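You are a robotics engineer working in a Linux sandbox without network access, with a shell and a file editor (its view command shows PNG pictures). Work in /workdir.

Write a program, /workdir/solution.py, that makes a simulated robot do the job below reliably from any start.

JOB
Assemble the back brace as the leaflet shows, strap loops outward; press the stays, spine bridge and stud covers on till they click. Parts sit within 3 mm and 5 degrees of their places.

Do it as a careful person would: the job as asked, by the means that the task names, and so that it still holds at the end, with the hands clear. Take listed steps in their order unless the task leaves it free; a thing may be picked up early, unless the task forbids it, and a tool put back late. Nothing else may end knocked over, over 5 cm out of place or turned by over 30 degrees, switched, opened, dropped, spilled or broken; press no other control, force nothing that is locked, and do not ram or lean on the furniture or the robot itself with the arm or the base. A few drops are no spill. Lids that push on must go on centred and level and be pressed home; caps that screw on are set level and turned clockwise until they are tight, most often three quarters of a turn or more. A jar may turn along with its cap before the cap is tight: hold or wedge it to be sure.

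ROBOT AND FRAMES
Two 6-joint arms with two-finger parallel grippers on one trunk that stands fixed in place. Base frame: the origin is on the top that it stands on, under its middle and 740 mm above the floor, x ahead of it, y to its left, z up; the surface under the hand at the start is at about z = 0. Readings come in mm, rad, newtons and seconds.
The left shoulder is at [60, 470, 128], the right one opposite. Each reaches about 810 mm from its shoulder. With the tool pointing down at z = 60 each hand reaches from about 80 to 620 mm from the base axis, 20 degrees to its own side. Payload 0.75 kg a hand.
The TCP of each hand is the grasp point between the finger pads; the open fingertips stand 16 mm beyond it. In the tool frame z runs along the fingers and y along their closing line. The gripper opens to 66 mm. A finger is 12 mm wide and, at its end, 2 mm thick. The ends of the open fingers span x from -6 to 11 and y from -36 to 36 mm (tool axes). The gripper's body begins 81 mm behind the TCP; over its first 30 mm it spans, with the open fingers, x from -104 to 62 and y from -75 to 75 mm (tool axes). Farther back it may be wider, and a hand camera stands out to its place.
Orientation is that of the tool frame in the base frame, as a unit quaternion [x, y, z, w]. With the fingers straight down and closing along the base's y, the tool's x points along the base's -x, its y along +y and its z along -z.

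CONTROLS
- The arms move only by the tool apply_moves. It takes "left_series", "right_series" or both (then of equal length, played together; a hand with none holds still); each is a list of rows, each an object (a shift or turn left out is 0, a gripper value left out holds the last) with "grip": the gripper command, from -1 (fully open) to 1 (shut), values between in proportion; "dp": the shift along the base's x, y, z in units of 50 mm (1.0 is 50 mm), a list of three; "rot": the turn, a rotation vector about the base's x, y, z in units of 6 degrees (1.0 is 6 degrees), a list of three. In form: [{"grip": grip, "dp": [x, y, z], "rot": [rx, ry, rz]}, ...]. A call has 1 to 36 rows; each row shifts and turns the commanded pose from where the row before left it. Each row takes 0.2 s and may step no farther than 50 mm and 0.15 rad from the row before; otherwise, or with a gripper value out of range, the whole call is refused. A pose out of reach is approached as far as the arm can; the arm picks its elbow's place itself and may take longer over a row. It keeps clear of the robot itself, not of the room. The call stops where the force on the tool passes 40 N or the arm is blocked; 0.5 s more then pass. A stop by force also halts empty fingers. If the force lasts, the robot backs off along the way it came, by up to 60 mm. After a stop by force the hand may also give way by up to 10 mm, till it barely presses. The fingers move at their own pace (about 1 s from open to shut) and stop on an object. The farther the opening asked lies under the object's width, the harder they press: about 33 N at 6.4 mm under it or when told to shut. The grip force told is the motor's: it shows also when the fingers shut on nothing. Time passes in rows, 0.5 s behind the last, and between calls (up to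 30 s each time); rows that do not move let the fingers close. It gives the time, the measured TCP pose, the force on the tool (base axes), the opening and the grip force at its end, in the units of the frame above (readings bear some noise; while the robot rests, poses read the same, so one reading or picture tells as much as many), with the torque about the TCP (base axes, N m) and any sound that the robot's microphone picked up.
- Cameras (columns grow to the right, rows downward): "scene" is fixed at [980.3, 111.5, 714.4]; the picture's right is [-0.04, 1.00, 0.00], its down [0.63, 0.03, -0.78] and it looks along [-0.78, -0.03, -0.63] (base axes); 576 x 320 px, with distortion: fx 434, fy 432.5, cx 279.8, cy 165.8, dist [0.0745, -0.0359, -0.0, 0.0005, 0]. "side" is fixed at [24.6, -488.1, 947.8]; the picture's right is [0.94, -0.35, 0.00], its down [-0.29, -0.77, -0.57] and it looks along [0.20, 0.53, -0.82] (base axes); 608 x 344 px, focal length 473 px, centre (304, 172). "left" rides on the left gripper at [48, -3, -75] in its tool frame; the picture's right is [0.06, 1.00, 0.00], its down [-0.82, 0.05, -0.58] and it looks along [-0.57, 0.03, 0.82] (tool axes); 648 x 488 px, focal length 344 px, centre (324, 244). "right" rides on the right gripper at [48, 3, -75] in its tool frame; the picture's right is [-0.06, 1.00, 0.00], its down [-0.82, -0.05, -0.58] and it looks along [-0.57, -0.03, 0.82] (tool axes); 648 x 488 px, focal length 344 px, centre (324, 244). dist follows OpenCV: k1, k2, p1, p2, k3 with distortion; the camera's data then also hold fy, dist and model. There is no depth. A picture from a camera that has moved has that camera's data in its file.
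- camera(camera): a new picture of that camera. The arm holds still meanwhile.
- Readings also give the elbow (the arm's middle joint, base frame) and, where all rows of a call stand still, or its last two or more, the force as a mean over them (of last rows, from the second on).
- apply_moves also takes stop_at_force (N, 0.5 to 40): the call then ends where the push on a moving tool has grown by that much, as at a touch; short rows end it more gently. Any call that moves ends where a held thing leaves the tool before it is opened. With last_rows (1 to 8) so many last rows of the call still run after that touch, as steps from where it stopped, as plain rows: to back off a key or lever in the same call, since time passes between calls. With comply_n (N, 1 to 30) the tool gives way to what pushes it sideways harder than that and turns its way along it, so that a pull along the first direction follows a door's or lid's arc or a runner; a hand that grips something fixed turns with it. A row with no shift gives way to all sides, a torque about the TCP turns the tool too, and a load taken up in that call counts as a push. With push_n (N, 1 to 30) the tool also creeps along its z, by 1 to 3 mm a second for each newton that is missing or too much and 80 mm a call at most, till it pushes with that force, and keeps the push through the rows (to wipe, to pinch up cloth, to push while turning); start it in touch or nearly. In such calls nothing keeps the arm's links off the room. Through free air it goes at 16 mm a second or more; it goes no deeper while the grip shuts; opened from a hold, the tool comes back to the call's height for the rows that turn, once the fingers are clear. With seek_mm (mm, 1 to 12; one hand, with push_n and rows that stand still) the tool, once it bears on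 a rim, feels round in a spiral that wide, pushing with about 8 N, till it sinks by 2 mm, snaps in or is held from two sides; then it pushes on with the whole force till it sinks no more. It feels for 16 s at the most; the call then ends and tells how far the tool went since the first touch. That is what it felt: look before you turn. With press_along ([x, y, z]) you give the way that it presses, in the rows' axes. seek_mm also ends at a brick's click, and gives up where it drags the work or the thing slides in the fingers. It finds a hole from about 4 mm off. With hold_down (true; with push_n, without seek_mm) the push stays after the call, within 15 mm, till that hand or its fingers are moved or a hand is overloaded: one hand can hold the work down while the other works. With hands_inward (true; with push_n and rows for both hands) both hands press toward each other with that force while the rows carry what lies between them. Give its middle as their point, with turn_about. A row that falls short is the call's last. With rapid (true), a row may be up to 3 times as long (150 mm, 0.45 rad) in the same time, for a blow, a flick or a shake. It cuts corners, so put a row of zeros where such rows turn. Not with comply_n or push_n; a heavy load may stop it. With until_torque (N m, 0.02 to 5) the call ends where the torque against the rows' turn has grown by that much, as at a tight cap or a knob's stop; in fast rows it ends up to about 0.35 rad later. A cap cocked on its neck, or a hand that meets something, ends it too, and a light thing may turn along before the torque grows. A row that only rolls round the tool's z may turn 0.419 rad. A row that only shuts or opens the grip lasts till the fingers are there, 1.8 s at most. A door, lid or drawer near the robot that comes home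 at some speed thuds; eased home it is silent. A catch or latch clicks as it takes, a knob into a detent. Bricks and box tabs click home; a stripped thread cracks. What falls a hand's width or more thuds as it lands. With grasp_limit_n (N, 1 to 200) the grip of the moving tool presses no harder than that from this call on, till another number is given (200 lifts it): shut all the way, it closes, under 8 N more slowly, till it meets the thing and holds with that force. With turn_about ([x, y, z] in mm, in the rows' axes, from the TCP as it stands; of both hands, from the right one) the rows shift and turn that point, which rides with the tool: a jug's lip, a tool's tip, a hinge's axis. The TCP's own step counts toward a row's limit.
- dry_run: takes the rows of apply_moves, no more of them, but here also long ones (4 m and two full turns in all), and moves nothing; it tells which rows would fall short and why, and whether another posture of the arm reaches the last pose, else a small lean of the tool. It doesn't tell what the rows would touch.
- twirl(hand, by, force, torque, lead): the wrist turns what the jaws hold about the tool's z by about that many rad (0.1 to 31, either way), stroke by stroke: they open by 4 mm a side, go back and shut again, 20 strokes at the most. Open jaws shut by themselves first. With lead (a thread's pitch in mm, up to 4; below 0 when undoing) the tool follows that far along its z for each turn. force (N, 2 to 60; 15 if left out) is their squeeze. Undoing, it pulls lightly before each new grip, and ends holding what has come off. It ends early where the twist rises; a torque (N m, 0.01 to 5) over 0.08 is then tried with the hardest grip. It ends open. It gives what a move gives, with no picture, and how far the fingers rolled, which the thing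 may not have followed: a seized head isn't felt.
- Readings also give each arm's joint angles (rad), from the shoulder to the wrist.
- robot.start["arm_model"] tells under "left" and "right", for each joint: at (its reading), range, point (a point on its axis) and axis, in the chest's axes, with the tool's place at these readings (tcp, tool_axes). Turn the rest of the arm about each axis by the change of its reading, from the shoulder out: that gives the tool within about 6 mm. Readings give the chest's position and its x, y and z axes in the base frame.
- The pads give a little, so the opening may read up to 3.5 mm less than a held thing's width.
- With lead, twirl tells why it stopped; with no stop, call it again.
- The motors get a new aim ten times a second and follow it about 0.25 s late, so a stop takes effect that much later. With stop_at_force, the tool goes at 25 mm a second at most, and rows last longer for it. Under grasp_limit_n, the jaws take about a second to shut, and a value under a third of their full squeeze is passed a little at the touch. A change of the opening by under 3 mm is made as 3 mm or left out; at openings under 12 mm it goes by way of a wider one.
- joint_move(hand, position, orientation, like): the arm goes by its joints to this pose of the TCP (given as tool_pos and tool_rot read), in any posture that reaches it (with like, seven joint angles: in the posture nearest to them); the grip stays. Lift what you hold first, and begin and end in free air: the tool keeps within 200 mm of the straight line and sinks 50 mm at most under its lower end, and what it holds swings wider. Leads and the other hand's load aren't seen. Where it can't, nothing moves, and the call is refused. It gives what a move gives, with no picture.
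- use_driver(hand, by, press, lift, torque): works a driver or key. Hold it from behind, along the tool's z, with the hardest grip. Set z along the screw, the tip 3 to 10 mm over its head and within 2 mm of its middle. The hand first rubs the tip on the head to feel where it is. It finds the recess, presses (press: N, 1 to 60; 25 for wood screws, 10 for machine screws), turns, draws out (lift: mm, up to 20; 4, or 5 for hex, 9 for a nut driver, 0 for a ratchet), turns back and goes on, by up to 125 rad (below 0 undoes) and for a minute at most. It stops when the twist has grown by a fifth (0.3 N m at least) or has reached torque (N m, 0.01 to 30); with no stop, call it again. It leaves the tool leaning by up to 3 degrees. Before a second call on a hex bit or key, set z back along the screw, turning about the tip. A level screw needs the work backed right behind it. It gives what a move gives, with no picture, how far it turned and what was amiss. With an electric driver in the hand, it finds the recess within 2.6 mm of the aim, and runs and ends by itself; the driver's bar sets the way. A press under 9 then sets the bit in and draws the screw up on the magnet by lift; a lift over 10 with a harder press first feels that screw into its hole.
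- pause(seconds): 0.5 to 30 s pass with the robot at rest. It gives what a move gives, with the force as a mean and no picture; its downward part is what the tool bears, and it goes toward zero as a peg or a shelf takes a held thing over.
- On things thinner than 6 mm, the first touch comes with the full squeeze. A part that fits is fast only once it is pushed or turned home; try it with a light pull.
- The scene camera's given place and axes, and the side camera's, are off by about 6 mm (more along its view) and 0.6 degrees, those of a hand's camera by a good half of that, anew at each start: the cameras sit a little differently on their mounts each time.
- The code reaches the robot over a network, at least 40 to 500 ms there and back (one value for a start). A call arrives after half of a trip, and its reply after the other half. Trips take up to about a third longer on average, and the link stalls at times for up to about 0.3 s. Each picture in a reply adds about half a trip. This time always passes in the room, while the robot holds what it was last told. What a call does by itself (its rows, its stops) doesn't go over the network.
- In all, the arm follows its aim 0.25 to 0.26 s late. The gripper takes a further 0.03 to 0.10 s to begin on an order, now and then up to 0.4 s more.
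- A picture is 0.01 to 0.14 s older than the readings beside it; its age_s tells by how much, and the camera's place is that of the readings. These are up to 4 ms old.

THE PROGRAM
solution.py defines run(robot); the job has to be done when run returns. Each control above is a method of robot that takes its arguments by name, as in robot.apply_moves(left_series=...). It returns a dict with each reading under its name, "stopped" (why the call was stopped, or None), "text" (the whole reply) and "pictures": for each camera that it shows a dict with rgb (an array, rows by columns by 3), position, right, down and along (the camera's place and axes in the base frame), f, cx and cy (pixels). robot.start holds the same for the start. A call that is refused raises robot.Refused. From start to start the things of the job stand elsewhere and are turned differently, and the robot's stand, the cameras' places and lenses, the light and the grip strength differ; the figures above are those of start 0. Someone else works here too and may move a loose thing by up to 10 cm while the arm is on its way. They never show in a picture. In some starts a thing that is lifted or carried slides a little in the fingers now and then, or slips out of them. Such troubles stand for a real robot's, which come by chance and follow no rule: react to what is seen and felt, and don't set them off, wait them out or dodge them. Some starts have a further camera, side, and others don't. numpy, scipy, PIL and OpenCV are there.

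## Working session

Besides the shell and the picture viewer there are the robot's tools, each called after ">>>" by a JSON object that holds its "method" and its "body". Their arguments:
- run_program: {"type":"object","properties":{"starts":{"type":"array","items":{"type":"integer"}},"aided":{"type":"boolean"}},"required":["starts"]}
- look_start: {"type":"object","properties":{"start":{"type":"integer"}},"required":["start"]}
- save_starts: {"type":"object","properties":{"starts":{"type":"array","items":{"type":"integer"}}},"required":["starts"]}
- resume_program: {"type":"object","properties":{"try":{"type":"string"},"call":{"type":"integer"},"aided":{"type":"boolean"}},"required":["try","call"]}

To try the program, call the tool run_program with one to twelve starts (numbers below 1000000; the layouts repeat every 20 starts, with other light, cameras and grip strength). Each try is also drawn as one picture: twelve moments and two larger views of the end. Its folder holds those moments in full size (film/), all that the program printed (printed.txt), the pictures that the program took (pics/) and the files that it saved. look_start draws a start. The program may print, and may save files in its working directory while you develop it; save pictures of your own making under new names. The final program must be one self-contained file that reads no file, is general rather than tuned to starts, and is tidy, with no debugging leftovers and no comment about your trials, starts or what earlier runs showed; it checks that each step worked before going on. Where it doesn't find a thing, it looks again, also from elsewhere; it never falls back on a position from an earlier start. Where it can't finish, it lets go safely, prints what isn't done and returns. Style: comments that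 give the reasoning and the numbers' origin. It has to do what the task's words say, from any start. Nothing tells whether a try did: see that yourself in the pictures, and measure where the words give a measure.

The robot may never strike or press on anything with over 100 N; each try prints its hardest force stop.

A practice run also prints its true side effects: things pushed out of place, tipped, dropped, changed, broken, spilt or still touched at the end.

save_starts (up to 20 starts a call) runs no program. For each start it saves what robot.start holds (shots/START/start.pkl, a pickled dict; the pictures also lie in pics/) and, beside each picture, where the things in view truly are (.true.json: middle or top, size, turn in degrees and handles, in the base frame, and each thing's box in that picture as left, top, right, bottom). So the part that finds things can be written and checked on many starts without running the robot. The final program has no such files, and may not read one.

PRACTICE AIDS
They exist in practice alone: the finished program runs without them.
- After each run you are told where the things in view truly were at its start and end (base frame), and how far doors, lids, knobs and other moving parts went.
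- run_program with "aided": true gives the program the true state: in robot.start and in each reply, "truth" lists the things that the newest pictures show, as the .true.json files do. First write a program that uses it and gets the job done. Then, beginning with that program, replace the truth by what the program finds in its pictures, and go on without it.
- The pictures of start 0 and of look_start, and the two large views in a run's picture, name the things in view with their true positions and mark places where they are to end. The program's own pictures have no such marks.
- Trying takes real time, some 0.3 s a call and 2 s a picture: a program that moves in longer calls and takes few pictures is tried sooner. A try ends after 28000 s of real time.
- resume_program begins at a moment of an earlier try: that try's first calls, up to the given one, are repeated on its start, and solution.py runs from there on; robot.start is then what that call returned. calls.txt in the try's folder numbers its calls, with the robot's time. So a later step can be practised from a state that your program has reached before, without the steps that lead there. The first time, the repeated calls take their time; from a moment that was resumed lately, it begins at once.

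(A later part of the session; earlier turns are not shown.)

```bash
cd /workdir && cat src/f_arm.py src/g_room.py
```

```text
# ----------------------------------------------------------------------------------------------
# An arm: its kinematics, what its readings get wrong, and moves that allow for its friction.
# ----------------------------------------------------------------------------------------------

DOWN = np.diag([-1.0, 1.0, -1.0])  # fingers straight down, closing along y
FULL_OPENING = 66.0
WRIST_FOLD, WRIST_REACH = 215.0, 566.0  # shoulder to wrist; the controller gives about 180 to 575
MAST_BERTH = 85.0  # the mast's radius of 22, half the wrist's width of 90, and some room
ROW_SHIFT, ROW_TURN = 35.0, 0.135  # below the 50 mm and 0.15 rad that a row may step
# A moving joint trails its command by its friction over its stiffness, and all rest a little off
# it for their weight (rad, shoulder to wrist; read off slow sweeps to and fro).
FRICTION = np.array([4.5, 11.5, 7.0, 4.0, 2.5, 5.0]) / 1000
STIFFNESS = np.array([43, 265, 227, 10.4, 37, 10.4]) * 1000  # N mm for each rad
DROOP = np.array([0.0, 0.039, 0.033, 0.1, 0.05, 0.0]) / 1000  # rad for each mm of the gripper's lever


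class Trouble(Exception):
    """A step went wrong in a way that a fresh look and another try may mend."""


def orthonormal(columns):
    left, _, right = np.linalg.svd(np.transpose(columns))
    return left @ right


def leaning(yaw=0.0, pitch=0.0):
    """Tool axes, turned by yaw from DOWN, with the fingertips swung away from the camera by pitch."""
    return rot(Z * yaw) @ rot(-Y * pitch) @ DOWN


def turning(axes, points, about):
    """The step of a pose at `about` for a unit turn round each axis: one column each."""
    return np.vstack([np.cross(axes, about - points).T, np.transpose(axes)])


def shifting(pivot, about):
    """Turns a step of a body about the pivot into the same step about another point."""
    return np.c_[np.eye(6, 3), turning(np.eye(3), pivot, about)]


class Chain:
    """The six joints as robot.start["arm_model"] gives them."""

    def __init__(self, model, chest):
        self.used = [i for i, (low, high) in enumerate(model["range"]) if low < high]
        self.at, self.range, self.points, self.axes = (
            np.array(model[key], float)[self.used] for key in ("at", "range", "point", "axis"))
        self.points, self.axes = self.points + chest, unit(self.axes)
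        self.tool = pose(np.add(model["tcp"], chest), orthonormal(model["tool_axes"]))
        self.shoulder = self.points[1]
        self.wrist = apply(inv(self.tool), self.points[4])

    def forward(self, joints):
        """The tool's pose, and each joint's axis and a point on it."""
        T, axes, points = np.eye(4), np.empty((6, 3)), np.empty((6, 3))
        for i, (axis, point) in enumerate(zip(self.axes, self.points)):
            axes[i], points[i] = T[:3, :3] @ axis, apply(T, point)
            turn = rot(axis * (joints[i] - self.at[i]))
            T = T @ pose(point - turn @ point, turn)
        return T @ self.tool, axes, points

    def inverse(self, target, joints):
        """Newton's method from the given joints on."""
        for _ in range(40):
            T, axes, points = self.forward(joints)
            step = np.linalg.solve(turning(axes, points, T[:3, 3]), gap(target, T))
            largest = np.abs(step).max()
            joints = joints + step * min(1, 0.4 / max(largest, 1e-9))
            if largest < 1e-4:
                break
        return joints

    def stretch(self, target):
        return np.linalg.norm(apply(target, self.wrist) - self.shoulder)

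    def posture(self, target):
        """The joints that reach the pose with the elbow up, or None."""
        if not WRIST_FOLD < self.stretch(target) < WRIST_REACH:
            return None
        out, now = apply(target, self.wrist) - self.shoulder, self.points[4] - self.shoulder
        # The mast stands at the origin, and the arm's links pass over the line from shoulder to wrist.
        share = np.clip(-self.shoulder[:2] @ out[:2] / (out[:2] @ out[:2]), 0, 1)
        if np.linalg.norm(self.shoulder[:2] + share * out[:2]) < MAST_BERTH:
            return None
        swing = wrap(np.arctan2(out[1], out[0]) - np.arctan2(now[1], now[0]))
        joints = self.at + np.eye(6)[0] * swing * self.axes[0, 2]
        T, axes, _ = self.forward(joints)
        joints[5] += wrap(yaw_of(target) - yaw_of(T)) * np.sign(axes[5, 2])
        joints = self.inverse(target, joints)
        joints[5] = wrap(joints[5])
        free = (joints > self.range[:, 0] + 0.12) & (joints < self.range[:, 1] - 0.12)
        return joints if free.all() and joints[4] > 0.5 else None  # a straight wrist steers badly


class Arm:
    """Poses are true ones, in the frame in which the panel is located, unless they are called read."""

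    # Unknown at the start: the joints' zeros (the robot's data give 2 to 6 degrees in all), where
    # the arm stands from the panel, and what the fingers leave open about the camera's mount.
    PRIOR = np.diag(1 / np.r_[(np.array([0.1, 1.5, 1.5, 3.0, 2.5, 3.0]) * DEG) ** 2,
                              np.diag(spread(40, 40, 6, 0.4, 0.4, 6)), np.diag(spread(0.4, 0.4, 0.6, 0.2, 0.2, 0.2))])
    UNEXPLAINED = spread(0.2, 0.2, 0.2, 0.06, 0.06, 0.06)  # of the camera's pose, once these are known

    def __init__(self, robot, hand):
        self.robot, self.hand = robot, hand
        self.side = 1 if hand == "left" else -1
        start = robot.start
        self.chain = Chain(start["arm_model"][hand], np.array(start["chest position"]))
        self.base = np.eye(4)  # the robot's base frame in the world frame, roughly
        self.errors, self.covariance = np.zeros(18), np.linalg.inv(self.PRIOR)
        self.sightings = []
        self.clicks = 0
        self.joints = self.chain.at
        self.note(start)
        self.find_mount(start["pictures"].get(hand) or robot.camera(camera=hand)["pictures"][hand])
        self.drift, self.friction = np.zeros(6), FRICTION
        self.take_aim()

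    # Readings and their errors.

    def call(self, control, **arguments):
        try:
            reply = getattr(self.robot, control)(**arguments)
        except self.robot.Refused as refusal:
            raise Trouble(f"the robot refused: {refusal}") from None
        self.clicks += any(sound in str(reply.get("heard")) for sound in ("snap", "click"))
        if self.hand + "_tool_pos" in reply:
            self.note(reply)
        return reply

    def note(self, reply):
        read = pose(reply[self.hand + "_tool_pos"], Rotation.from_quat(reply[self.hand + "_tool_rot"]).as_matrix())
        self.joints = self.chain.inverse(read, np.array(reply[self.hand + "_joint angles"])[self.chain.used])
        self.opening = reply[self.hand + "_grip_width"]
        self.force = np.array(reply[self.hand + "_force"])
        self.reply = reply  #DEBUG

    def stand(self):
        shoulder = pose(self.chain.shoulder)
        return nudged(self.base @ shoulder, self.errors[6:12]) @ inv(shoulder)

    def tool(self, joints=None):
        return self.stand() @ self.chain.forward((self.joints if joints is None else joints) + self.errors[:6])[0]

    def rates(self, joints, about):
        """The step of a pose that rides with the tool at `about`, for a unit turn of each joint."""
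        _, axes, points = self.chain.forward(joints + self.errors[:6])
        stand = self.stand()
        return turning(axes @ stand[:3, :3].T, apply(stand, points), about)

    def solve(self, target, near=None):
        """The readings at which the tool truly has that pose."""
        target = inv(self.stand()) @ target
        if near is not None:
            return self.chain.inverse(target, near + self.errors[:6]) - self.errors[:6]
        joints = self.chain.posture(target)
        return None if joints is None else joints - self.errors[:6]

    def stretch(self, target):
        return self.chain.stretch(inv(self.stand()) @ target)

    # The camera.

    def find_mount(self, picture):
        """The camera's true pose on the gripper, from where it sees the fingers."""
        camera = pose(picture["position"], orthonormal([picture[key] for key in ("right", "down", "along")]))
        self.read_mount = inv(self.chain.forward(self.joints)[0]) @ camera
        guess = inv(self.read_mount)
        lever = shifting(np.zeros(3), guess[:3, 3])
        fit = Fit([View(picture, np.eye(4))], finger_shape(self.opening), guess,
                  lever @ spread(2.2, 2.2, 4.5, 0.35, 0.35, 0.35) @ lever.T)
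        self.finger_mount = inv(fit.pose)

    def camera(self, joints):
        """The camera's pose, and its step for each of the unknown errors."""
        tool = self.tool(joints)
        camera = tool @ nudged(self.finger_mount, self.errors[12:])
        about = camera[:3, 3]
        stand = shifting(apply(self.stand(), self.chain.shoulder), about)
        return camera, np.c_[self.rates(joints, about), stand, np.kron(np.eye(2), tool[:3, :3])]

    def look(self):
        picture = self.call("camera", camera=self.hand)["pictures"][self.hand]
        camera = pose(picture["position"], orthonormal([picture[key] for key in ("right", "down", "along")]))
        joints = self.chain.inverse(camera @ inv(self.read_mount), self.joints)
        view = View(picture, self.camera(joints)[0])
        view.arm, view.joints, view.opening = self, joints, self.opening
        view.free = free_of_fingers(view, self.finger_mount, self.opening)
        return view

    def sight(self, view, guess=None):
        """Fits the panel to a view.  Returns the fit and the camera's pose that it implies.
         A guess is a camera pose and its covariance about the world's origin."""
        camera, rates = self.camera(view.joints)
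        if guess is None:
            lever = shifting(camera[:3, 3], np.zeros(3))
            guess = camera, lever @ (rates @ self.covariance @ rates.T + 2 * self.UNEXPLAINED) @ lever.T
        view.camera = guess[0]
        fit = Fit([view], PANEL, np.eye(4), guess[1])
        view.camera = camera
        return fit, inv(fit.pose) @ guess[0]

    def learn(self, view, fit, camera):
        """Adds a sighting and solves for the errors again, from all sightings so far."""
        lever = shifting(camera[:3, 3], np.zeros(3))
        information = lever.T @ fit.information @ lever
        information = np.linalg.solve(np.eye(6) + information @ self.UNEXPLAINED, information)
        self.sightings.append((view.joints, camera, information))
        for _ in range(4):
            normal, pull = self.PRIOR.copy(), -self.PRIOR @ self.errors
            for joints, seen, information in self.sightings:
                expected, rates = self.camera(joints)
                miss = gap(seen, expected)
                weight = 1 if seen is camera and _ < 2 else 1 / (1 + miss @ information @ miss / 20)
                normal += weight * rates.T @ information @ rates
                pull += weight * rates.T @ information @ miss
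            self.covariance = np.linalg.inv(normal)
            self.errors = self.errors + self.covariance @ pull
        view.camera = self.camera(view.joints)[0]

    # Moving.

    def sag(self, joints):
        """How far each joint rests off its command, for the weight that hangs from it."""
        return self.drift - DROOP * self.rates(joints, apply(self.tool(joints), -120 * Z))[2]

    def take_aim(self):
        """Rows count from the commanded pose, which is unknown at the start and after a stop.  A
        move by joints to where the arm stands anyway sets it."""
        self.command = self.joints - self.sag(self.joints)
        self.aim = self.chain.forward(self.command)[0]
        like = np.zeros(7)
        like[self.chain.used] = self.command
        with contextlib.suppress(Trouble):  # the aim is then some mm out, which the drift takes up
            self.call("joint_move", hand=self.hand, position=list(self.aim[:3, 3]), like=list(like),
                      orientation=list(Rotation.from_matrix(self.aim[:3, :3]).as_quat()))

    def rows(self, rows):
        return self.call("apply_moves", **{self.hand + "_series": rows})

    def send(self, commands, opening=None, rest=1, shift=ROW_SHIFT):
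        """Takes the commanded joints through the given ones."""
        rows = []
        for command in commands:
            change, pace = command - self.command, 0
            for joints in np.linspace(self.command, command, 5):
                T, axes, points = self.chain.forward(joints)
                step = turning(axes, points, T[:3, 3]) @ change
                pace = max(pace, np.linalg.norm(step[:3]) / shift, np.linalg.norm(step[3:]) / ROW_TURN)
            count = int(max(pace, np.abs(change).max() / ROW_TURN)) + 1
            for joints in np.linspace(self.command, command, count + 1)[1:]:
                aim = self.chain.forward(joints)[0]
                step = gap(aim, self.aim)
                rows.append({"dp": list(step[:3] / 50), "rot": list(step[3:] / (6 * DEG))})
                self.aim = aim
            self.command = command
        rows += [{} for _ in range(rest)]
        if opening is not None:
            rows[0]["grip"] = 1 - 2 * opening / FULL_OPENING
        for first in range(0, len(rows), 36):
            stopped = self.rows(rows[first:first + 36])["stopped"]
            if stopped:
                self.rows([{"dp": [0, 0, 0.3]}] * 2 + [{}])  # a move by joints has to begin in free air
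                self.take_aim()
                raise Trouble(f"the {self.hand} arm was stopped: {stopped}")

    def follow(self, path, **options):
        """Takes the readings through the given joints: each command leads by its joint's friction."""
        if any(joints is None for joints in path):
            raise Trouble(f"the {self.hand} arm cannot reach where it has to go")
        commands, before = [], self.joints
        for joints in path:
            went, before = joints - before, joints
            commands.append(joints - self.sag(joints) + self.friction * np.clip(went / (0.3 * FRICTION), -1, 1))
        self.send(commands, **options)
        miss = np.clip(self.joints - path[-1], -0.008, 0.008) * (np.abs(went) > 2 * FRICTION)
        self.drift = self.drift + 0.15 * miss
        self.friction = np.clip(self.friction - 0.1 * miss * np.sign(went), FRICTION / 2, FRICTION * 2)

    def straight(self, target, pitch=20.0):
        """Joints along the straight line from the tool to the target."""
        start, path = self.tool(), [self.joints]
        step = gap(target, start)
        count = int(np.linalg.norm(step[:3]) / pitch) + 1
        for share in np.arange(1, count + 1) / count:
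            path.append(self.solve(nudged(start, step * share), path[-1]))
        return path[1:]

    def slide(self, target, **options):
        self.follow(self.straight(target), **options)

    def miss(self, target, point):
        return apply(target, point) - apply(self.tool(), point)

    def sink(self, depth, target=None, point=TIP, gain=0.5):
        """A short step down, steering a point of the tool toward its place in the target pose.

        Going down keeps shoulder, elbow and wrist sliding, so they follow small corrections; the
        controller scatters their aims by half a millimetre, hence the gain.  The other joints
        stand still, and are taken across their play only where they are out."""
        now = self.tool()
        rates = self.rates(self.joints, apply(now, point))
        across = unit(rates[:3, 0])
        miss = np.zeros(3) if target is None else self.miss(target, point) * [1, 1, 0]
        shift = gain * (miss - across * (miss @ across)) - Z * depth
        change = np.linalg.solve(rates, np.r_[shift, 0, 0, 0])
        command = self.command + change
        turns = np.zeros(6)
        if abs(miss @ across) > 0.25:
            turns[0] = miss @ across / np.linalg.norm(rates[:3, 0])
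        yaw = 0 if target is None else gap(target, now)[5] - turns[0] * rates[5, 0]
        if abs(yaw) > 0.25 * DEG:
            turns[5] = yaw / rates[5, 5]
        still = [0, 3, 5]
        turns += change * (np.abs(change) > 0.001)
        command[still] = (self.joints - self.sag(self.joints) + turns + 0.8 * self.friction * np.sign(turns))[still]
        self.send([command], shift=2.0)

    def settle(self, target, point=TIP, steps=4):
        """Comes down on the target in steps of 2.5 mm."""
        final = self.solve(target, self.joints)
        above = self.solve(raised(target, 2.5 * steps), final)
        self.follow([self.solve(raised(target, 2.5 * steps + 14), above)], rest=0)
        self.follow([above], shift=6.0)
        for left in range(steps, 0, -1):
            self.sink(max(1.6, -self.miss(target, point)[2] / left), target, point, 0.8 if left == steps else 0.5)
            if self.miss(target, point)[2] > -0.8:
                break
        return self.miss(target, point)

    def lower(self, target, point=TIP, entry=0.0, stop=0.0):
        """Comes down to `stop` mm above the target, or till something bears about 5 N (the arm gives
        0.9 N for each mm that it lags), and returns the height that is left.  Below the entry the
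        work guides the hand, so it is steered no longer."""
        self.settle(raised(target, entry + 3), point)
        lag, height = 0.0, -self.miss(target, point)[2]
        while height > stop + 0.6 and lag < (5.5 if self.force[2] > 3.5 else 9):
            guided = height < entry - 3.5
            depth = np.clip(height - stop, 2, 4) if guided and lag < 1.5 else 2.0
            self.sink(depth, None if guided else target, point)
            before, height = height, -self.miss(target, point)[2]
            lag = max(lag + depth - (before - height), 0)
            self.debug_trace(self.miss(target, point))  #DEBUG
        return height

    def relax(self):
        """Takes back whatever the arm bears on."""
        self.follow([self.joints], shift=8.0)

    def jaws(self, opening):
        self.rows([{"grip": 1 - 2 * opening / FULL_OPENING}])

    def push(self, joints, force):
        """Bears straight down at those joints' pose.  The arm is a spring that is softer in some
        directions than in others, so each joint is commanded past them by its own share."""
        torques = -force * self.rates(joints, apply(self.tool(joints), TIP))[2]
        self.send([joints - self.sag(joints) + torques / STIFFNESS], shift=4.0)

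    def press(self, forces):
        """Bears down with these forces in turn till something clicks.  A push that is not straight
        does not get the work home, and a stretched arm is so stiff along its length that a millimetre
        makes 8 N; so wherever the fingertips stray, the next push aims back.  From 30 N on it also
        rocks a little, which frees both the work and the joints' friction."""
        start = aim = self.tool()
        joints, short = self.joints, 0.0
        rock = unit(np.cross(self.rates(joints, start[:3, 3])[:3, 0], Z))
        for force in forces:
            if self.clicks:
                break
            rock = -rock
            joints = self.solve(pose(rock * (force >= 30)) @ aim, joints)
            self.push(joints, force + short)
            short = np.clip(short + 0.6 * (force - self.force[2]), -8, 8)
            aim = pose(0.7 * self.miss(start, TIP) * [1, 1, 0]) @ aim
            self.debug_trace(np.r_[self.force.round(), self.miss(start, TIP)])  #DEBUG


# ----------------------------------------------------------------------------------------------
# Room for the hand: a map of heights, one cell to the mm.
# ----------------------------------------------------------------------------------------------

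MAP_CORNER, MAP_CELLS = np.array([-520, -680]), np.array([800, 1360])
BASKET_HEIGHT = 101.0  # triangulated, as is the leaflet's lean of 30 degrees
LEAFLET_LEAN = 30 * DEG
MAST = ((47, 50), (34, 150), (22, 900))  # radius and height of its foot, clamp and pole
ARM_FOOT = ((108, 15), (72, 170))


def cells(points):
    at = np.clip(np.rint(points[..., :2]).astype(int) - MAP_CORNER, 0, MAP_CELLS - 1)
    return at[..., 0], at[..., 1]


def columns(shape, T):
    """For each solid of a body, the whole mm that it covers: x, y, lowest and highest z."""
    for planes, corners in zip(shape.solids, shape.corners):
        corners = apply(T, corners)
        spans = (np.arange(np.floor(low), high + 1) for low, high in zip(corners.min(0)[:2], corners.max(0)))
        flat = np.stack(np.meshgrid(*spans), -1).reshape(-1, 2)
        normals = planes[:, :3] @ T[:3, :3].T
        rise = np.where(np.abs(normals[:, 2]) < 1e-6, 1e-6, normals[:, 2])
        z = (normals @ T[:3, 3] - planes[:, 3] - flat @ normals[:, :2].T + 1e-3) / rise
        low, high = z[:, rise < 0].max(1), z[:, rise > 0].min(1)
        yield np.c_[flat, low, high][high > low]


def stamped(heights, bodies):
    heights = heights.copy()
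    for body in bodies:
        for block in columns(*body):
            heights[cells(block)] = np.maximum(heights[cells(block)], block[:, 3])
    return heights


def underside(kind, pitch=2):
    blocks = np.vstack(list(columns(kind.shape, np.eye(4))))
    points = blocks[(blocks[:, :2] % pitch == 0).all(1), :3]
    return points - Z * points[:, 2].min()


def resting(kind, x, y, yaw, heights):
    """The pose in which the part lies as low as the things under it allow."""
    points = apply(level(0, 0, 0, yaw), underside(kind))
    lift = heights[cells(points + [x, y, 0])] - points[:, 2]
    # The pull toward level settles a part whose middle lies just over an edge.
    z, *slopes = linprog([1, 0.3, 0.3, 0.3, 0.3], -np.c_[np.ones(len(points)), points[:, :2], -points[:, :2]], -lift).x
    up = unit([slopes[2] - slopes[0], slopes[3] - slopes[1], 1])
    return pose((x, y, z), rot(unit(np.cross(Z, up)) * np.arccos(up[2])) @ rot(Z * yaw))


def tall_things(base, shoulders, basket):
    """Heights of the robot's mast and feet, the basket and the leaflet.  The strip behind the board
    is kept clear as if the leaflet stood all along it."""
    shape = Shape()
    for centre, drums in [((0, 0, 0), MAST)] + [(shoulder, ARM_FOOT) for shoulder in shoulders]:
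        for radius, height in drums:
            shape.prism(circle(radius, *apply(base, centre)[:2]), 0, height, None)
    if basket is not None:
        shape.prism(basket, 0, BASKET_HEIGHT, None)
    behind = np.arange(MAP_CELLS[0]) + MAP_CORNER[0] - BOARD[:, 0].max() - 2
    leaflet = np.repeat(np.maximum(behind / np.tan(LEAFLET_LEAN), 0)[:, None], MAP_CELLS[1], 1)
    return stamped(leaflet.astype(np.float32), [(shape, np.eye(4))])


def hand_points():
    """Points on one finger (y counts from its pad) and on the rest of the hand, in the tool frame.
    Measured in the other hand's pictures; they agree with the spans in the robot's data."""
    finger = []
    for z in np.r_[16:-10:-2, -10:-74:-6]:
        front, back, outside = (np.interp(-z, [-16, 40, 52, 73], values) for values in
                                ([-1.2, -25, -31, -26], [8.6, 22, 29, 26], [1.8, 27, 28, 28]))
        finger += [(x, y, z) for x in np.linspace(front, back, int((back - front) / 4) + 2)
                   for y in np.linspace(0, outside, int(outside / 6) + 2)]
    body = []
    boxes = (((-33, 28), (-77, 77), (-100, -73)),  # the fingers' rail
             ((25, 62), (-15, 15), (-95, -70)),  # camera
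             ((-106, -30), (-38, 38), (-133, -90)),  # the housing in front
             ((-38, 25), (-45, 45), (-220, -100)))  # wrist
    for box in boxes:
        grid = np.stack(np.meshgrid(*(np.linspace(a, b, (b - a) // 9 + 2) for a, b in box)), -1).reshape(-1, 3)
        body.append(grid[np.isin(grid[:, 0], box[0]) | np.isin(grid[:, 1], box[1]) | (grid[:, 2] == box[2][1])])
    return np.array(finger), np.vstack(body)


FINGER_POINTS, BODY_POINTS = hand_points()


def hand_at(opening):
    return np.vstack([finger_points(FINGER_POINTS, opening, side) for side in (-1, 1)] + [BODY_POINTS])


class Room:
    MARGINS = (1.5, 3.0, 5.0)  # mm to the side; the first is three times the arm's usual miss

    def __init__(self, heights):
        self.heights = heights
        x, y = np.mgrid[-5:6, -5:6]
        self.widened = [cv2.dilate(heights, (np.hypot(x, y) <= margin).astype(np.uint8)) for margin in self.MARGINS]

    def margin(self, points, above=0.6):
        """The widest of the margins that the points keep, or 0.  The map has no overhangs, so the
        way straight up from there is as free."""
        at = cells(points)
        free = [margin for margin, heights in zip(self.MARGINS, self.widened) if (points[:, 2] - heights[at]).min() > above]
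        return max(free, default=0)
```

```bash
cd /workdir && cat src/h_find.py src/i_plan.py
```

```text
# ----------------------------------------------------------------------------------------------
# Finding things that may lie anywhere.
# ----------------------------------------------------------------------------------------------

def dark_spots(view):
    """Where small round spots lie at the panel's height that hold less blue than their surroundings."""
    blue = np.log(view.smooth[..., 2] + 8)
    spots = []
    for size in (1.6, 2.6, 4.2):  # px; a vent is 5 to 16 px wide from 400 to 120 mm
        inner = cv2.GaussianBlur(blue, (0, 0), size * 0.6)
        ring = np.rint(circle(2.6 * size, corners=10)).astype(int)
        depth = np.min([np.roll(inner, (y, x), (0, 1)) for x, y in ring], 0) - inner
        rows, columns = np.nonzero((depth > 0.08) & (depth == cv2.dilate(depth, np.ones((7, 7)))) & view.free)
        spots += [(depth[r, c], c, r) for r, c in zip(rows, columns)]
    found = []
    for _, column, row in sorted(spots, reverse=True):
        point = view.on_plane([column, row], PANEL_TOP)
        if np.linalg.norm(point - view.camera[:3, 3]) < 520 and all(np.hypot(*(point[:2] - p)) > 6 for p in found):
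            found.append(point[:2])
    return np.array(found[:120]).reshape(-1, 2)


def similarity(model, seen):
    """Factor and origin that take points, given as complex numbers, onto others."""
    centred = model - model.mean()
    factor = np.vdot(centred, seen) / np.vdot(centred, centred)
    return factor, seen.mean() - factor * model.mean()


def panel_guesses(view):
    """Camera poses in the world frame under which the panel's two rows of vents meet such spots."""
    spots = dark_spots(view) @ [1, 1j]
    vents = VENTS @ [1, 1j]
    ranked = {}
    for a, b in itertools.permutations(spots, 2):
        if abs(abs(b - a) / 32 - 1) > 0.14:  # a tilt of some degrees changes the scale so much
            continue
        for first in vents[:5]:
            scale, centre = (b - a) / 32, a - first * (b - a) / 32
            for limit in (6, 4, 3):
                distance = np.abs(spots - (centre + scale * vents)[:, None])
                met = distance.min(1) < limit
                if met.sum() < 6:
                    break
                scale, centre = similarity(vents[met], spots[distance.argmin(1)[met]])
            else:
                if min(met[:7].sum(), met[7:].sum()) >= 2:
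                    key = (round(centre.real / 8), round(centre.imag / 8), round(np.angle(scale) / 0.3))
                    ranked[key] = met.sum(), VENTS[met], spots[distance.argmin(1)[met]]
    guesses = []
    for _, model, seen in sorted(ranked.values(), key=lambda entry: -entry[0])[:5]:
        pixels = view.project(np.c_[seen.real, seen.imag, np.full(len(seen), PANEL_TOP)])
        lens = np.array([[view.f, 0, view.centre[0]], [0, view.f, view.centre[1]], [0, 0, 1]])
        for sign in (1, -1):  # the vents look the same from either end
            points = np.c_[sign * model, np.full(len(model), PANEL_TOP)]
            scale, centre = similarity(sign * model @ [1, 1j], seen)
            rough = inv(view.camera) @ level(centre.real, centre.imag, 0, np.angle(scale))
            turn, shift = cv2.solvePnPRefineLM(points, pixels, lens, None, rotvec(rough[:3, :3]), rough[:3, 3].copy())
            guesses.append(inv(pose(shift.ravel(), rot(turn))))
    return guesses


def find_panel(view):
    """The panel's fit in a view of an arm that is not yet calibrated, and the camera's pose."""
    best = None
    for camera in panel_guesses(view):
        if np.linalg.norm(camera[2, :3] - view.camera[2, :3]) > 12 * DEG:
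            continue
        fit, camera = view.arm.sight(view, guess=(camera, spread(1, 1, 4, 1.5, 1.5, 1)))
        if fit.seen > 120 and fit.support > 0.65 and (best is None or fit.support > best[0].support):
            best = fit, camera
    return best


ALIKE = np.array([9, 9, 2, 0.04, 0.04, 9])  # poses that differ by less lead a fit to the same end
CELL = 2.0  # mm; the thinnest part is seven cells wide


def seen_from_above(views, z):
    """The views laid onto the plane at that height, each cell from the view that is most nearly
    above it: the cells' places, their colours' logarithms, and that view's number (or -1)."""
    points = np.stack(np.meshgrid(*(np.arange(0, n, CELL) for n in MAP_CELLS), z, indexing="ij"), -1)[:, :, 0]
    points[..., :2] += MAP_CORNER
    steepest, source = np.full(points.shape[:2], 0.45), np.full(points.shape[:2], -1)
    colours = np.full(points.shape, 150, np.float32)
    for number, view in enumerate(views):
        pixels, sight = view.project(points), unit(points - view.camera[:3, 3])
        better = view.shows(pixels) & (sight @ view.camera[:3, 2] > 0.3) & (-sight[..., 2] > steepest)
        colours[better], steepest[better], source[better] = view.colours(pixels)[better], -sight[better, 2], number
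    return points, np.log(colours + 8), source


def tinted(logs, tint):
    """Measures in which each colour stands out from board, table and panel.  They are differences
    of logarithms, so that the light's strength and cast only add a constant."""
    red, green, blue = np.moveaxis(logs, -1, 0)
    return {PURPLE: (red + blue) / 2 - green, ORANGE: red - blue, WHITE: 2 * blue - red,
            DARK: -logs.max(-1) - np.maximum(red - green, 0)}[tint]


def find_basket(views):
    """The outline of the green basket at the height of its rim, or None."""
    points, logs, _ = seen_from_above(views, BASKET_HEIGHT)
    green = (tinted(logs, PURPLE) < -0.45).astype(np.uint8)  # the basket has about -0.9, the table -0.15
    green = cv2.morphologyEx(green, cv2.MORPH_OPEN, np.ones((2, 2), np.uint8))
    count, labels, stats, _ = cv2.connectedComponentsWithStats(cv2.dilate(green, np.ones((9, 9), np.uint8)))
    if count < 2 or stats[1:, cv2.CC_STAT_AREA].max() < 1000:
        return None
    inside = points[(labels == 1 + stats[1:, cv2.CC_STAT_AREA].argmax()) & (green > 0), :2]
    return inside[ConvexHull(inside).vertices]


def likeness(values, kind):
    """For each cell, how well the part's outline parts its colour from that around it (the
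    difference of the means over the scatter), at the best yaw; and that yaw."""
    length, width, _ = kind.size
    reach = int(np.hypot(length, width) / 2 / CELL) + 5
    x, y = np.mgrid[-reach:reach + 1, -reach:reach + 1] * CELL
    best, yaws = np.zeros_like(values), np.zeros_like(values)
    for yaw in np.arange(0, np.pi, 5 * DEG) if kind.turns else [0]:
        along, across = x * np.cos(yaw) + y * np.sin(yaw), y * np.cos(yaw) - x * np.sin(yaw)
        out = np.maximum(np.abs(along) - length / 2, np.abs(across) - width / 2) if kind.turns else np.hypot(x, y) - width / 2
        moments = []
        for zone in (out < -1.5, (out > 2.5) & (out < 8)):
            mean, square = (cv2.filter2D(v, -1, zone.astype(np.float32) / zone.sum()) for v in (values, values ** 2))
            moments += [mean, np.maximum(square - mean ** 2, 0)]
        score = (moments[0] - moments[2]) / np.sqrt(moments[1] + moments[3] + 0.01)
        yaws[score > best] = yaw
        best = np.maximum(best, score)
    return best, yaws


def doubt(T, sigmas, pivot=None):
    """Covariance of the pose T from standard deviations along and about its own axes."""
    lever = shifting(T[:3, 3] if pivot is None else pivot, T[:3, 3]) @ np.kron(np.eye(2), T[:3, :3])
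    return lever @ spread(*sigmas) @ lever.T


def fit_lying(views, kind, x, y, yaw, ground, others, shift=3.0, turn=3.0, before=None):
    """Fits a part that lies at about that place.  What it rests on gives its height and tilt better
    than a picture can; next to an edge there are several ways for it to lie, and each is tried, as
    is the pose that it had before.  A tilted pose is freer to fit by chance and has to fit better."""
    guesses = [] if before is None else [before]
    for dx, dy in ((0, 0), (4, 0), (-4, 0), (0, 4), (0, -4)):
        T = resting(kind, x + dx, y + dy, yaw, ground)
        T[:2, 3] = x, y
        guesses = [other for other in guesses if other is not before or np.abs(gap(T, other) / ALIKE).max() > 1]
        if all(np.abs(gap(T, other) / ALIKE).max() > 1 for other in guesses):
            guesses.append(T)
    fits = []
    for T in guesses:
        free = 1 if tilt_of(T) < 0.01 else 3 if tilt_of(T) < 0.2 else 20
        sigmas = (shift, shift, 0.5 * free ** 0.5, 0.4 * free, 0.4 * free, turn)
        fit = Fit(views, kind.shape, T, doubt(T, sigmas), others)
        fits.append((fit.support - 0.03 * np.log(free) + 0.1 * (T is before), fit))
    return max(fits, key=lambda entry: entry[0])[1]


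def nearest(views, point):
    return sorted(views, key=lambda view: np.linalg.norm(view.camera[:3, 3] - point))[:4]


def around(parts, point):
    """The bodies that could hide something at that point."""
    return [(PANEL, np.eye(4))] + [part.body for part in parts if np.linalg.norm(part.pose[:3, 3] - point) < 150]


def covered(points, part):
    return (np.abs(apply(inv(part.pose), points)[..., :2]) < np.array(part.kind.size[:2]) / 2 + 4).all(-1)


def mistaken(part, known):
    """Whether what was taken for a part is only one of the known ones, seen again."""
    return any(other.kind.tint == part.kind.tint and covered(part.pose[:3, 3], other) and part.pose[2, 3] < other.top + 1
               and (not part.kind.turns or abs(part.pose[:3, 0] @ other.pose[:3, 1]) < 0.25) for other in known)


def find_parts(views, wanted, ground, blocked, known):
    """Finds a loose part for each of the wanted kinds, besides the known parts.  Cells that are
    blocked can hold none."""
    height = 15.0  # about the middle of the heights at which parts lie
    points, logs, source = seen_from_above(views, height)
    scores, yaws = {}, {}
    for kind in set(wanted):
        values = tinted(logs, kind.tint)
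        scores[kind], yaws[kind] = likeness(values - np.median(values), kind)
        scores[kind][(source < 0) | blocked[cells(points)]] = 0

    def strike_out(part):
        on_top = covered(points, part) & (ground[cells(points)] < part.top + 1)
        for kind, score in scores.items():
            score[on_top & (kind.tint == part.kind.tint)] = 0

    for part in known:
        strike_out(part)
    wanted, parts = list(wanted), []
    for _ in range(60):
        kind = max(wanted, key=lambda kind: scores[kind].max(), default=None)
        if kind is None or scores[kind].max() < 0.8:
            break
        cell = np.unravel_index(scores[kind].argmax(), source.shape)
        point, yaw, view = points[cell], yaws[kind][cell], views[source[cell]]
        middle = resting(kind, *point[:2], yaw, ground)[2, 3] + kind.size[2] / 2
        x, y, _ = view.on_plane(view.project(point), middle)
        near, others = nearest(views, point), around(known + parts, point)
        fit = max((fit_lying(near, kind, x, y, yaw + flip, ground, others) for flip in ((0, np.pi) if kind.turns == 1 else (0,))),
                  key=lambda fit: fit.support)
        self_debug(kind, point, scores[kind].max(), fit)  #DEBUG
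        scores[kind][np.linalg.norm(points - point, axis=-1) < 12] = 0
        if fit.good and not mistaken(Part(kind, fit.pose), known + parts):
            parts.append(Part(kind, fit.pose))
            wanted.remove(kind)
            strike_out(parts[-1])
    return parts


def self_debug(*a): pass  #DEBUG


# ----------------------------------------------------------------------------------------------
# Planning: which hand takes a part, where, and at what lean.
# ----------------------------------------------------------------------------------------------

PITCHES = np.array([0, 10, -10, 18, -18, 26, 34]) * DEG  # a lean lengthens the reach
RELEASE = 7.0  # mm by which the jaws open beyond a part
RUN_IN = 26.0  # mm that Arm.settle needs above its target


class Grip:
    """A way for the fingers to be at a kind of part; tool is the tool's pose in the part's frame."""

    def __init__(self, spot, opening, yaw, pitch, cost):
        axes = leaning(yaw, pitch)
        # A leaning fingertip reaches lowest with one corner of its 10 mm wide end.
        self.toe = TIP - 5 * np.sign(axes[2, 0].round(2)) * X
        self.tool = pose(spot + Z * (axes @ (TIP - self.toe))[2] - axes @ TIP, axes)
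        self.opening, self.width = opening, opening - RELEASE
        self.drop = max(2 - spot[2], 0)  # it is let go this much early, to keep the tips 2 mm off the ground
        self.cost = cost + (pitch / (20 * DEG)) ** 2 + (spot[0] / 50) ** 2
        self.label = (round(spot[0]), float(spot[2]), round(yaw / DEG), round(pitch / DEG))  #DEBUG


def grips_for(kind):
    """Ways to hold it between the fingers."""
    yaws = (0, np.pi) if kind.turns == 1 else (0,)
    return [Grip(np.array([x, 0, depth]), width + RELEASE, yaw, pitch, 2 * kind.depths.index(depth))
            for (x, width), depth, yaw, pitch in itertools.product(kind.grips, kind.depths, yaws, PITCHES)]


def touches_for(kind):
    """Ways to have the fingertips 1 mm over its top: apart where it is wide enough, which steadies
    it and leaves room for post or pin, and with their lowest corners on its middle."""
    touches = []
    for quarter, pitch in itertools.product(range({0: 1, 1: 4, 2: 2}[kind.turns]), PITCHES):
        touch = Grip(Z * (kind.size[2] + 1), 22 if kind.size[1 - quarter % 2] > 30 else 0, quarter * np.pi / 2, pitch, 0)
        touch.tool[:2, 3] -= apply(touch.tool, touch.toe)[:2]
        touches.append(touch)
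    return touches


def ways(arm, kind, T, grips, room, lift=0.0, putting=False):
    """For each grip with which the arm can hold the part at T and that far above it: a cost, the
    pose of the part (of all in which it looks alike), and the room that the fingers have."""
    found = {}
    for grip in grips:
        hand, options = hand_at(grip.opening), []
        for alike in kind.alike(T):
            tool = raised(alike @ grip.tool, putting * grip.drop)
            stretch = max(arm.stretch(tool), arm.stretch(raised(tool, lift + RUN_IN)))
            margin = room.margin(apply(tool, hand)) if stretch < WRIST_REACH else 0
            if margin:
                out = unit(tool[:2, 3] - apply(arm.stand(), arm.chain.shoulder)[:2])
                cost = (max(stretch - 530, 0) / 25) ** 2 + 9 / margin + 0.3 * (tool[:2, 0] @ out)
                options.append((cost, alike, margin))
        options.sort(key=lambda option: option[0])
        for option in options:
            if arm.solve(option[1] @ grip.tool) is not None:
                found[grip] = option
                break
    return found


class Transfer:
    """One hand's way of taking a part from one pose to another."""

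    def __init__(self, arm, grip, start, end):
        self.arm, self.grip = arm, grip
        self.cost = grip.cost + start[0] + end[0]
        self.start, self.margin, self.end = start[1], start[2], end[1]


def cheapest(arm, starts, ends):
    transfers = [Transfer(arm, grip, starts[grip], ends[grip]) for grip in starts if grip in ends]
    return min(transfers, key=lambda transfer: transfer.cost, default=None)


def free_spots(kind, arms, room):
    """Level, empty places for a part, those first that lie nearest to both arms."""
    length, width, _ = kind.size
    border = np.array([length / 2 + 8, width / 2 + (24 if kind is CARRIER else 8)])
    patch = np.stack(np.meshgrid(*(np.linspace(-b, b, int(b) + 1) for b in border), 0), -1).reshape(-1, 3)
    shoulders = np.array([apply(arm.stand(), arm.chain.shoulder)[:2] for arm in arms])
    grid = itertools.product(np.arange(-330, 0, 12), np.arange(-300, 301, 12))
    for x, y in sorted(grid, key=lambda spot: np.linalg.norm(shoulders - spot, axis=1).max()):
        for yaw in np.array([90, 0, 45, 135] if kind.turns else [0]) * DEG:
            heights = room.heights[cells(apply(level(x, y, 0, yaw), patch))]
            if np.ptp(heights) < 0.1 and heights[0] < BOARD_TOP + 0.1:
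                yield level(x, y, heights[0], yaw)


def plan(arms, part, place, room, grips):
    """The next transfer of the part, and whether it ends at the place.  Where no one grip serves
    at both ends, the part is first laid down where the other hand, or another grip, can take it."""
    kind = part.kind
    starts = {arm: ways(arm, kind, part.pose, grips, room) for arm in arms}
    ends = {arm: ways(arm, kind, place, grips, room, kind.entry, True) for arm in arms}
    if not any(ends.values()):
        raise Trouble(f"there is no room for the hand at the {kind.name}'s place")
    options = [(transfer.cost, transfer, True) for arm in arms if (transfer := cheapest(arm, starts[arm], ends[arm]))]
    if any(starts.values()) and min((option[0] for option in options), default=99) > 14:
        for spot in itertools.islice(free_spots(kind, arms, room), 0, 120, 3):
            puts = {arm: ways(arm, kind, spot, starts[arm], room, 0, True) for arm in arms}
            takes = {arm: ways(arm, kind, spot, ends[arm], room) for arm in arms}
            legs = [min(filter(None, transfers), key=lambda transfer: transfer.cost, default=None) for transfers in
                    ([cheapest(arm, starts[arm], puts[arm]) for arm in arms], [cheapest(arm, takes[arm], ends[arm]) for arm in arms])]
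            if all(legs):
                options.append((legs[0].cost + legs[1].cost + 2, legs[0], False))
                if len(options) > 6:
                    break
    return min(options, key=lambda option: option[0])[1:] if options else (None, False)


def plan_touch(arms, part, room, touches, shift=np.zeros(3)):
    """The arm, touch and tool pose with which to bear on the part's top, there and after the shift."""
    options = []
    for arm in arms:
        for touch, (cost, alike, _) in ways(arm, part.kind, part.pose, touches, room).items():
            end = pose(shift) @ alike @ touch.tool
            if arm.solve(end) is not None and room.margin(apply(end, hand_at(touch.opening))):
                options.append((cost + touch.cost, arm, touch, alike))
    return min(options, key=lambda option: option[0])[1:] if options else None


def plan_drag(arms, part, room):
    """For a part that lies too close to something to be gripped: the shortest shift over free ground
    that gives the fingers their full room, and the touch that drags it there."""
    kind = part.kind
    below = apply(part.pose, underside(kind))
    for distance, angle in itertools.product((20, 30, 45, 60), np.arange(0, 360, 30) * DEG):
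        shift = rot(Z * angle) @ X * distance
        if all(room.margin(below + shift * share, above=-1.5) for share in np.linspace(8 / distance, 1, 8)):
            found = [ways(arm, kind, pose(shift) @ part.pose, grips_for(kind), room) for arm in arms]
            if any(option[2] == room.MARGINS[-1] for options in found for option in options.values()):
                if touch := plan_touch(arms, part, room, touches_for(kind), shift):
                    return touch, shift
    raise Trouble(f"the fingers cannot get at the {kind.name}")
```

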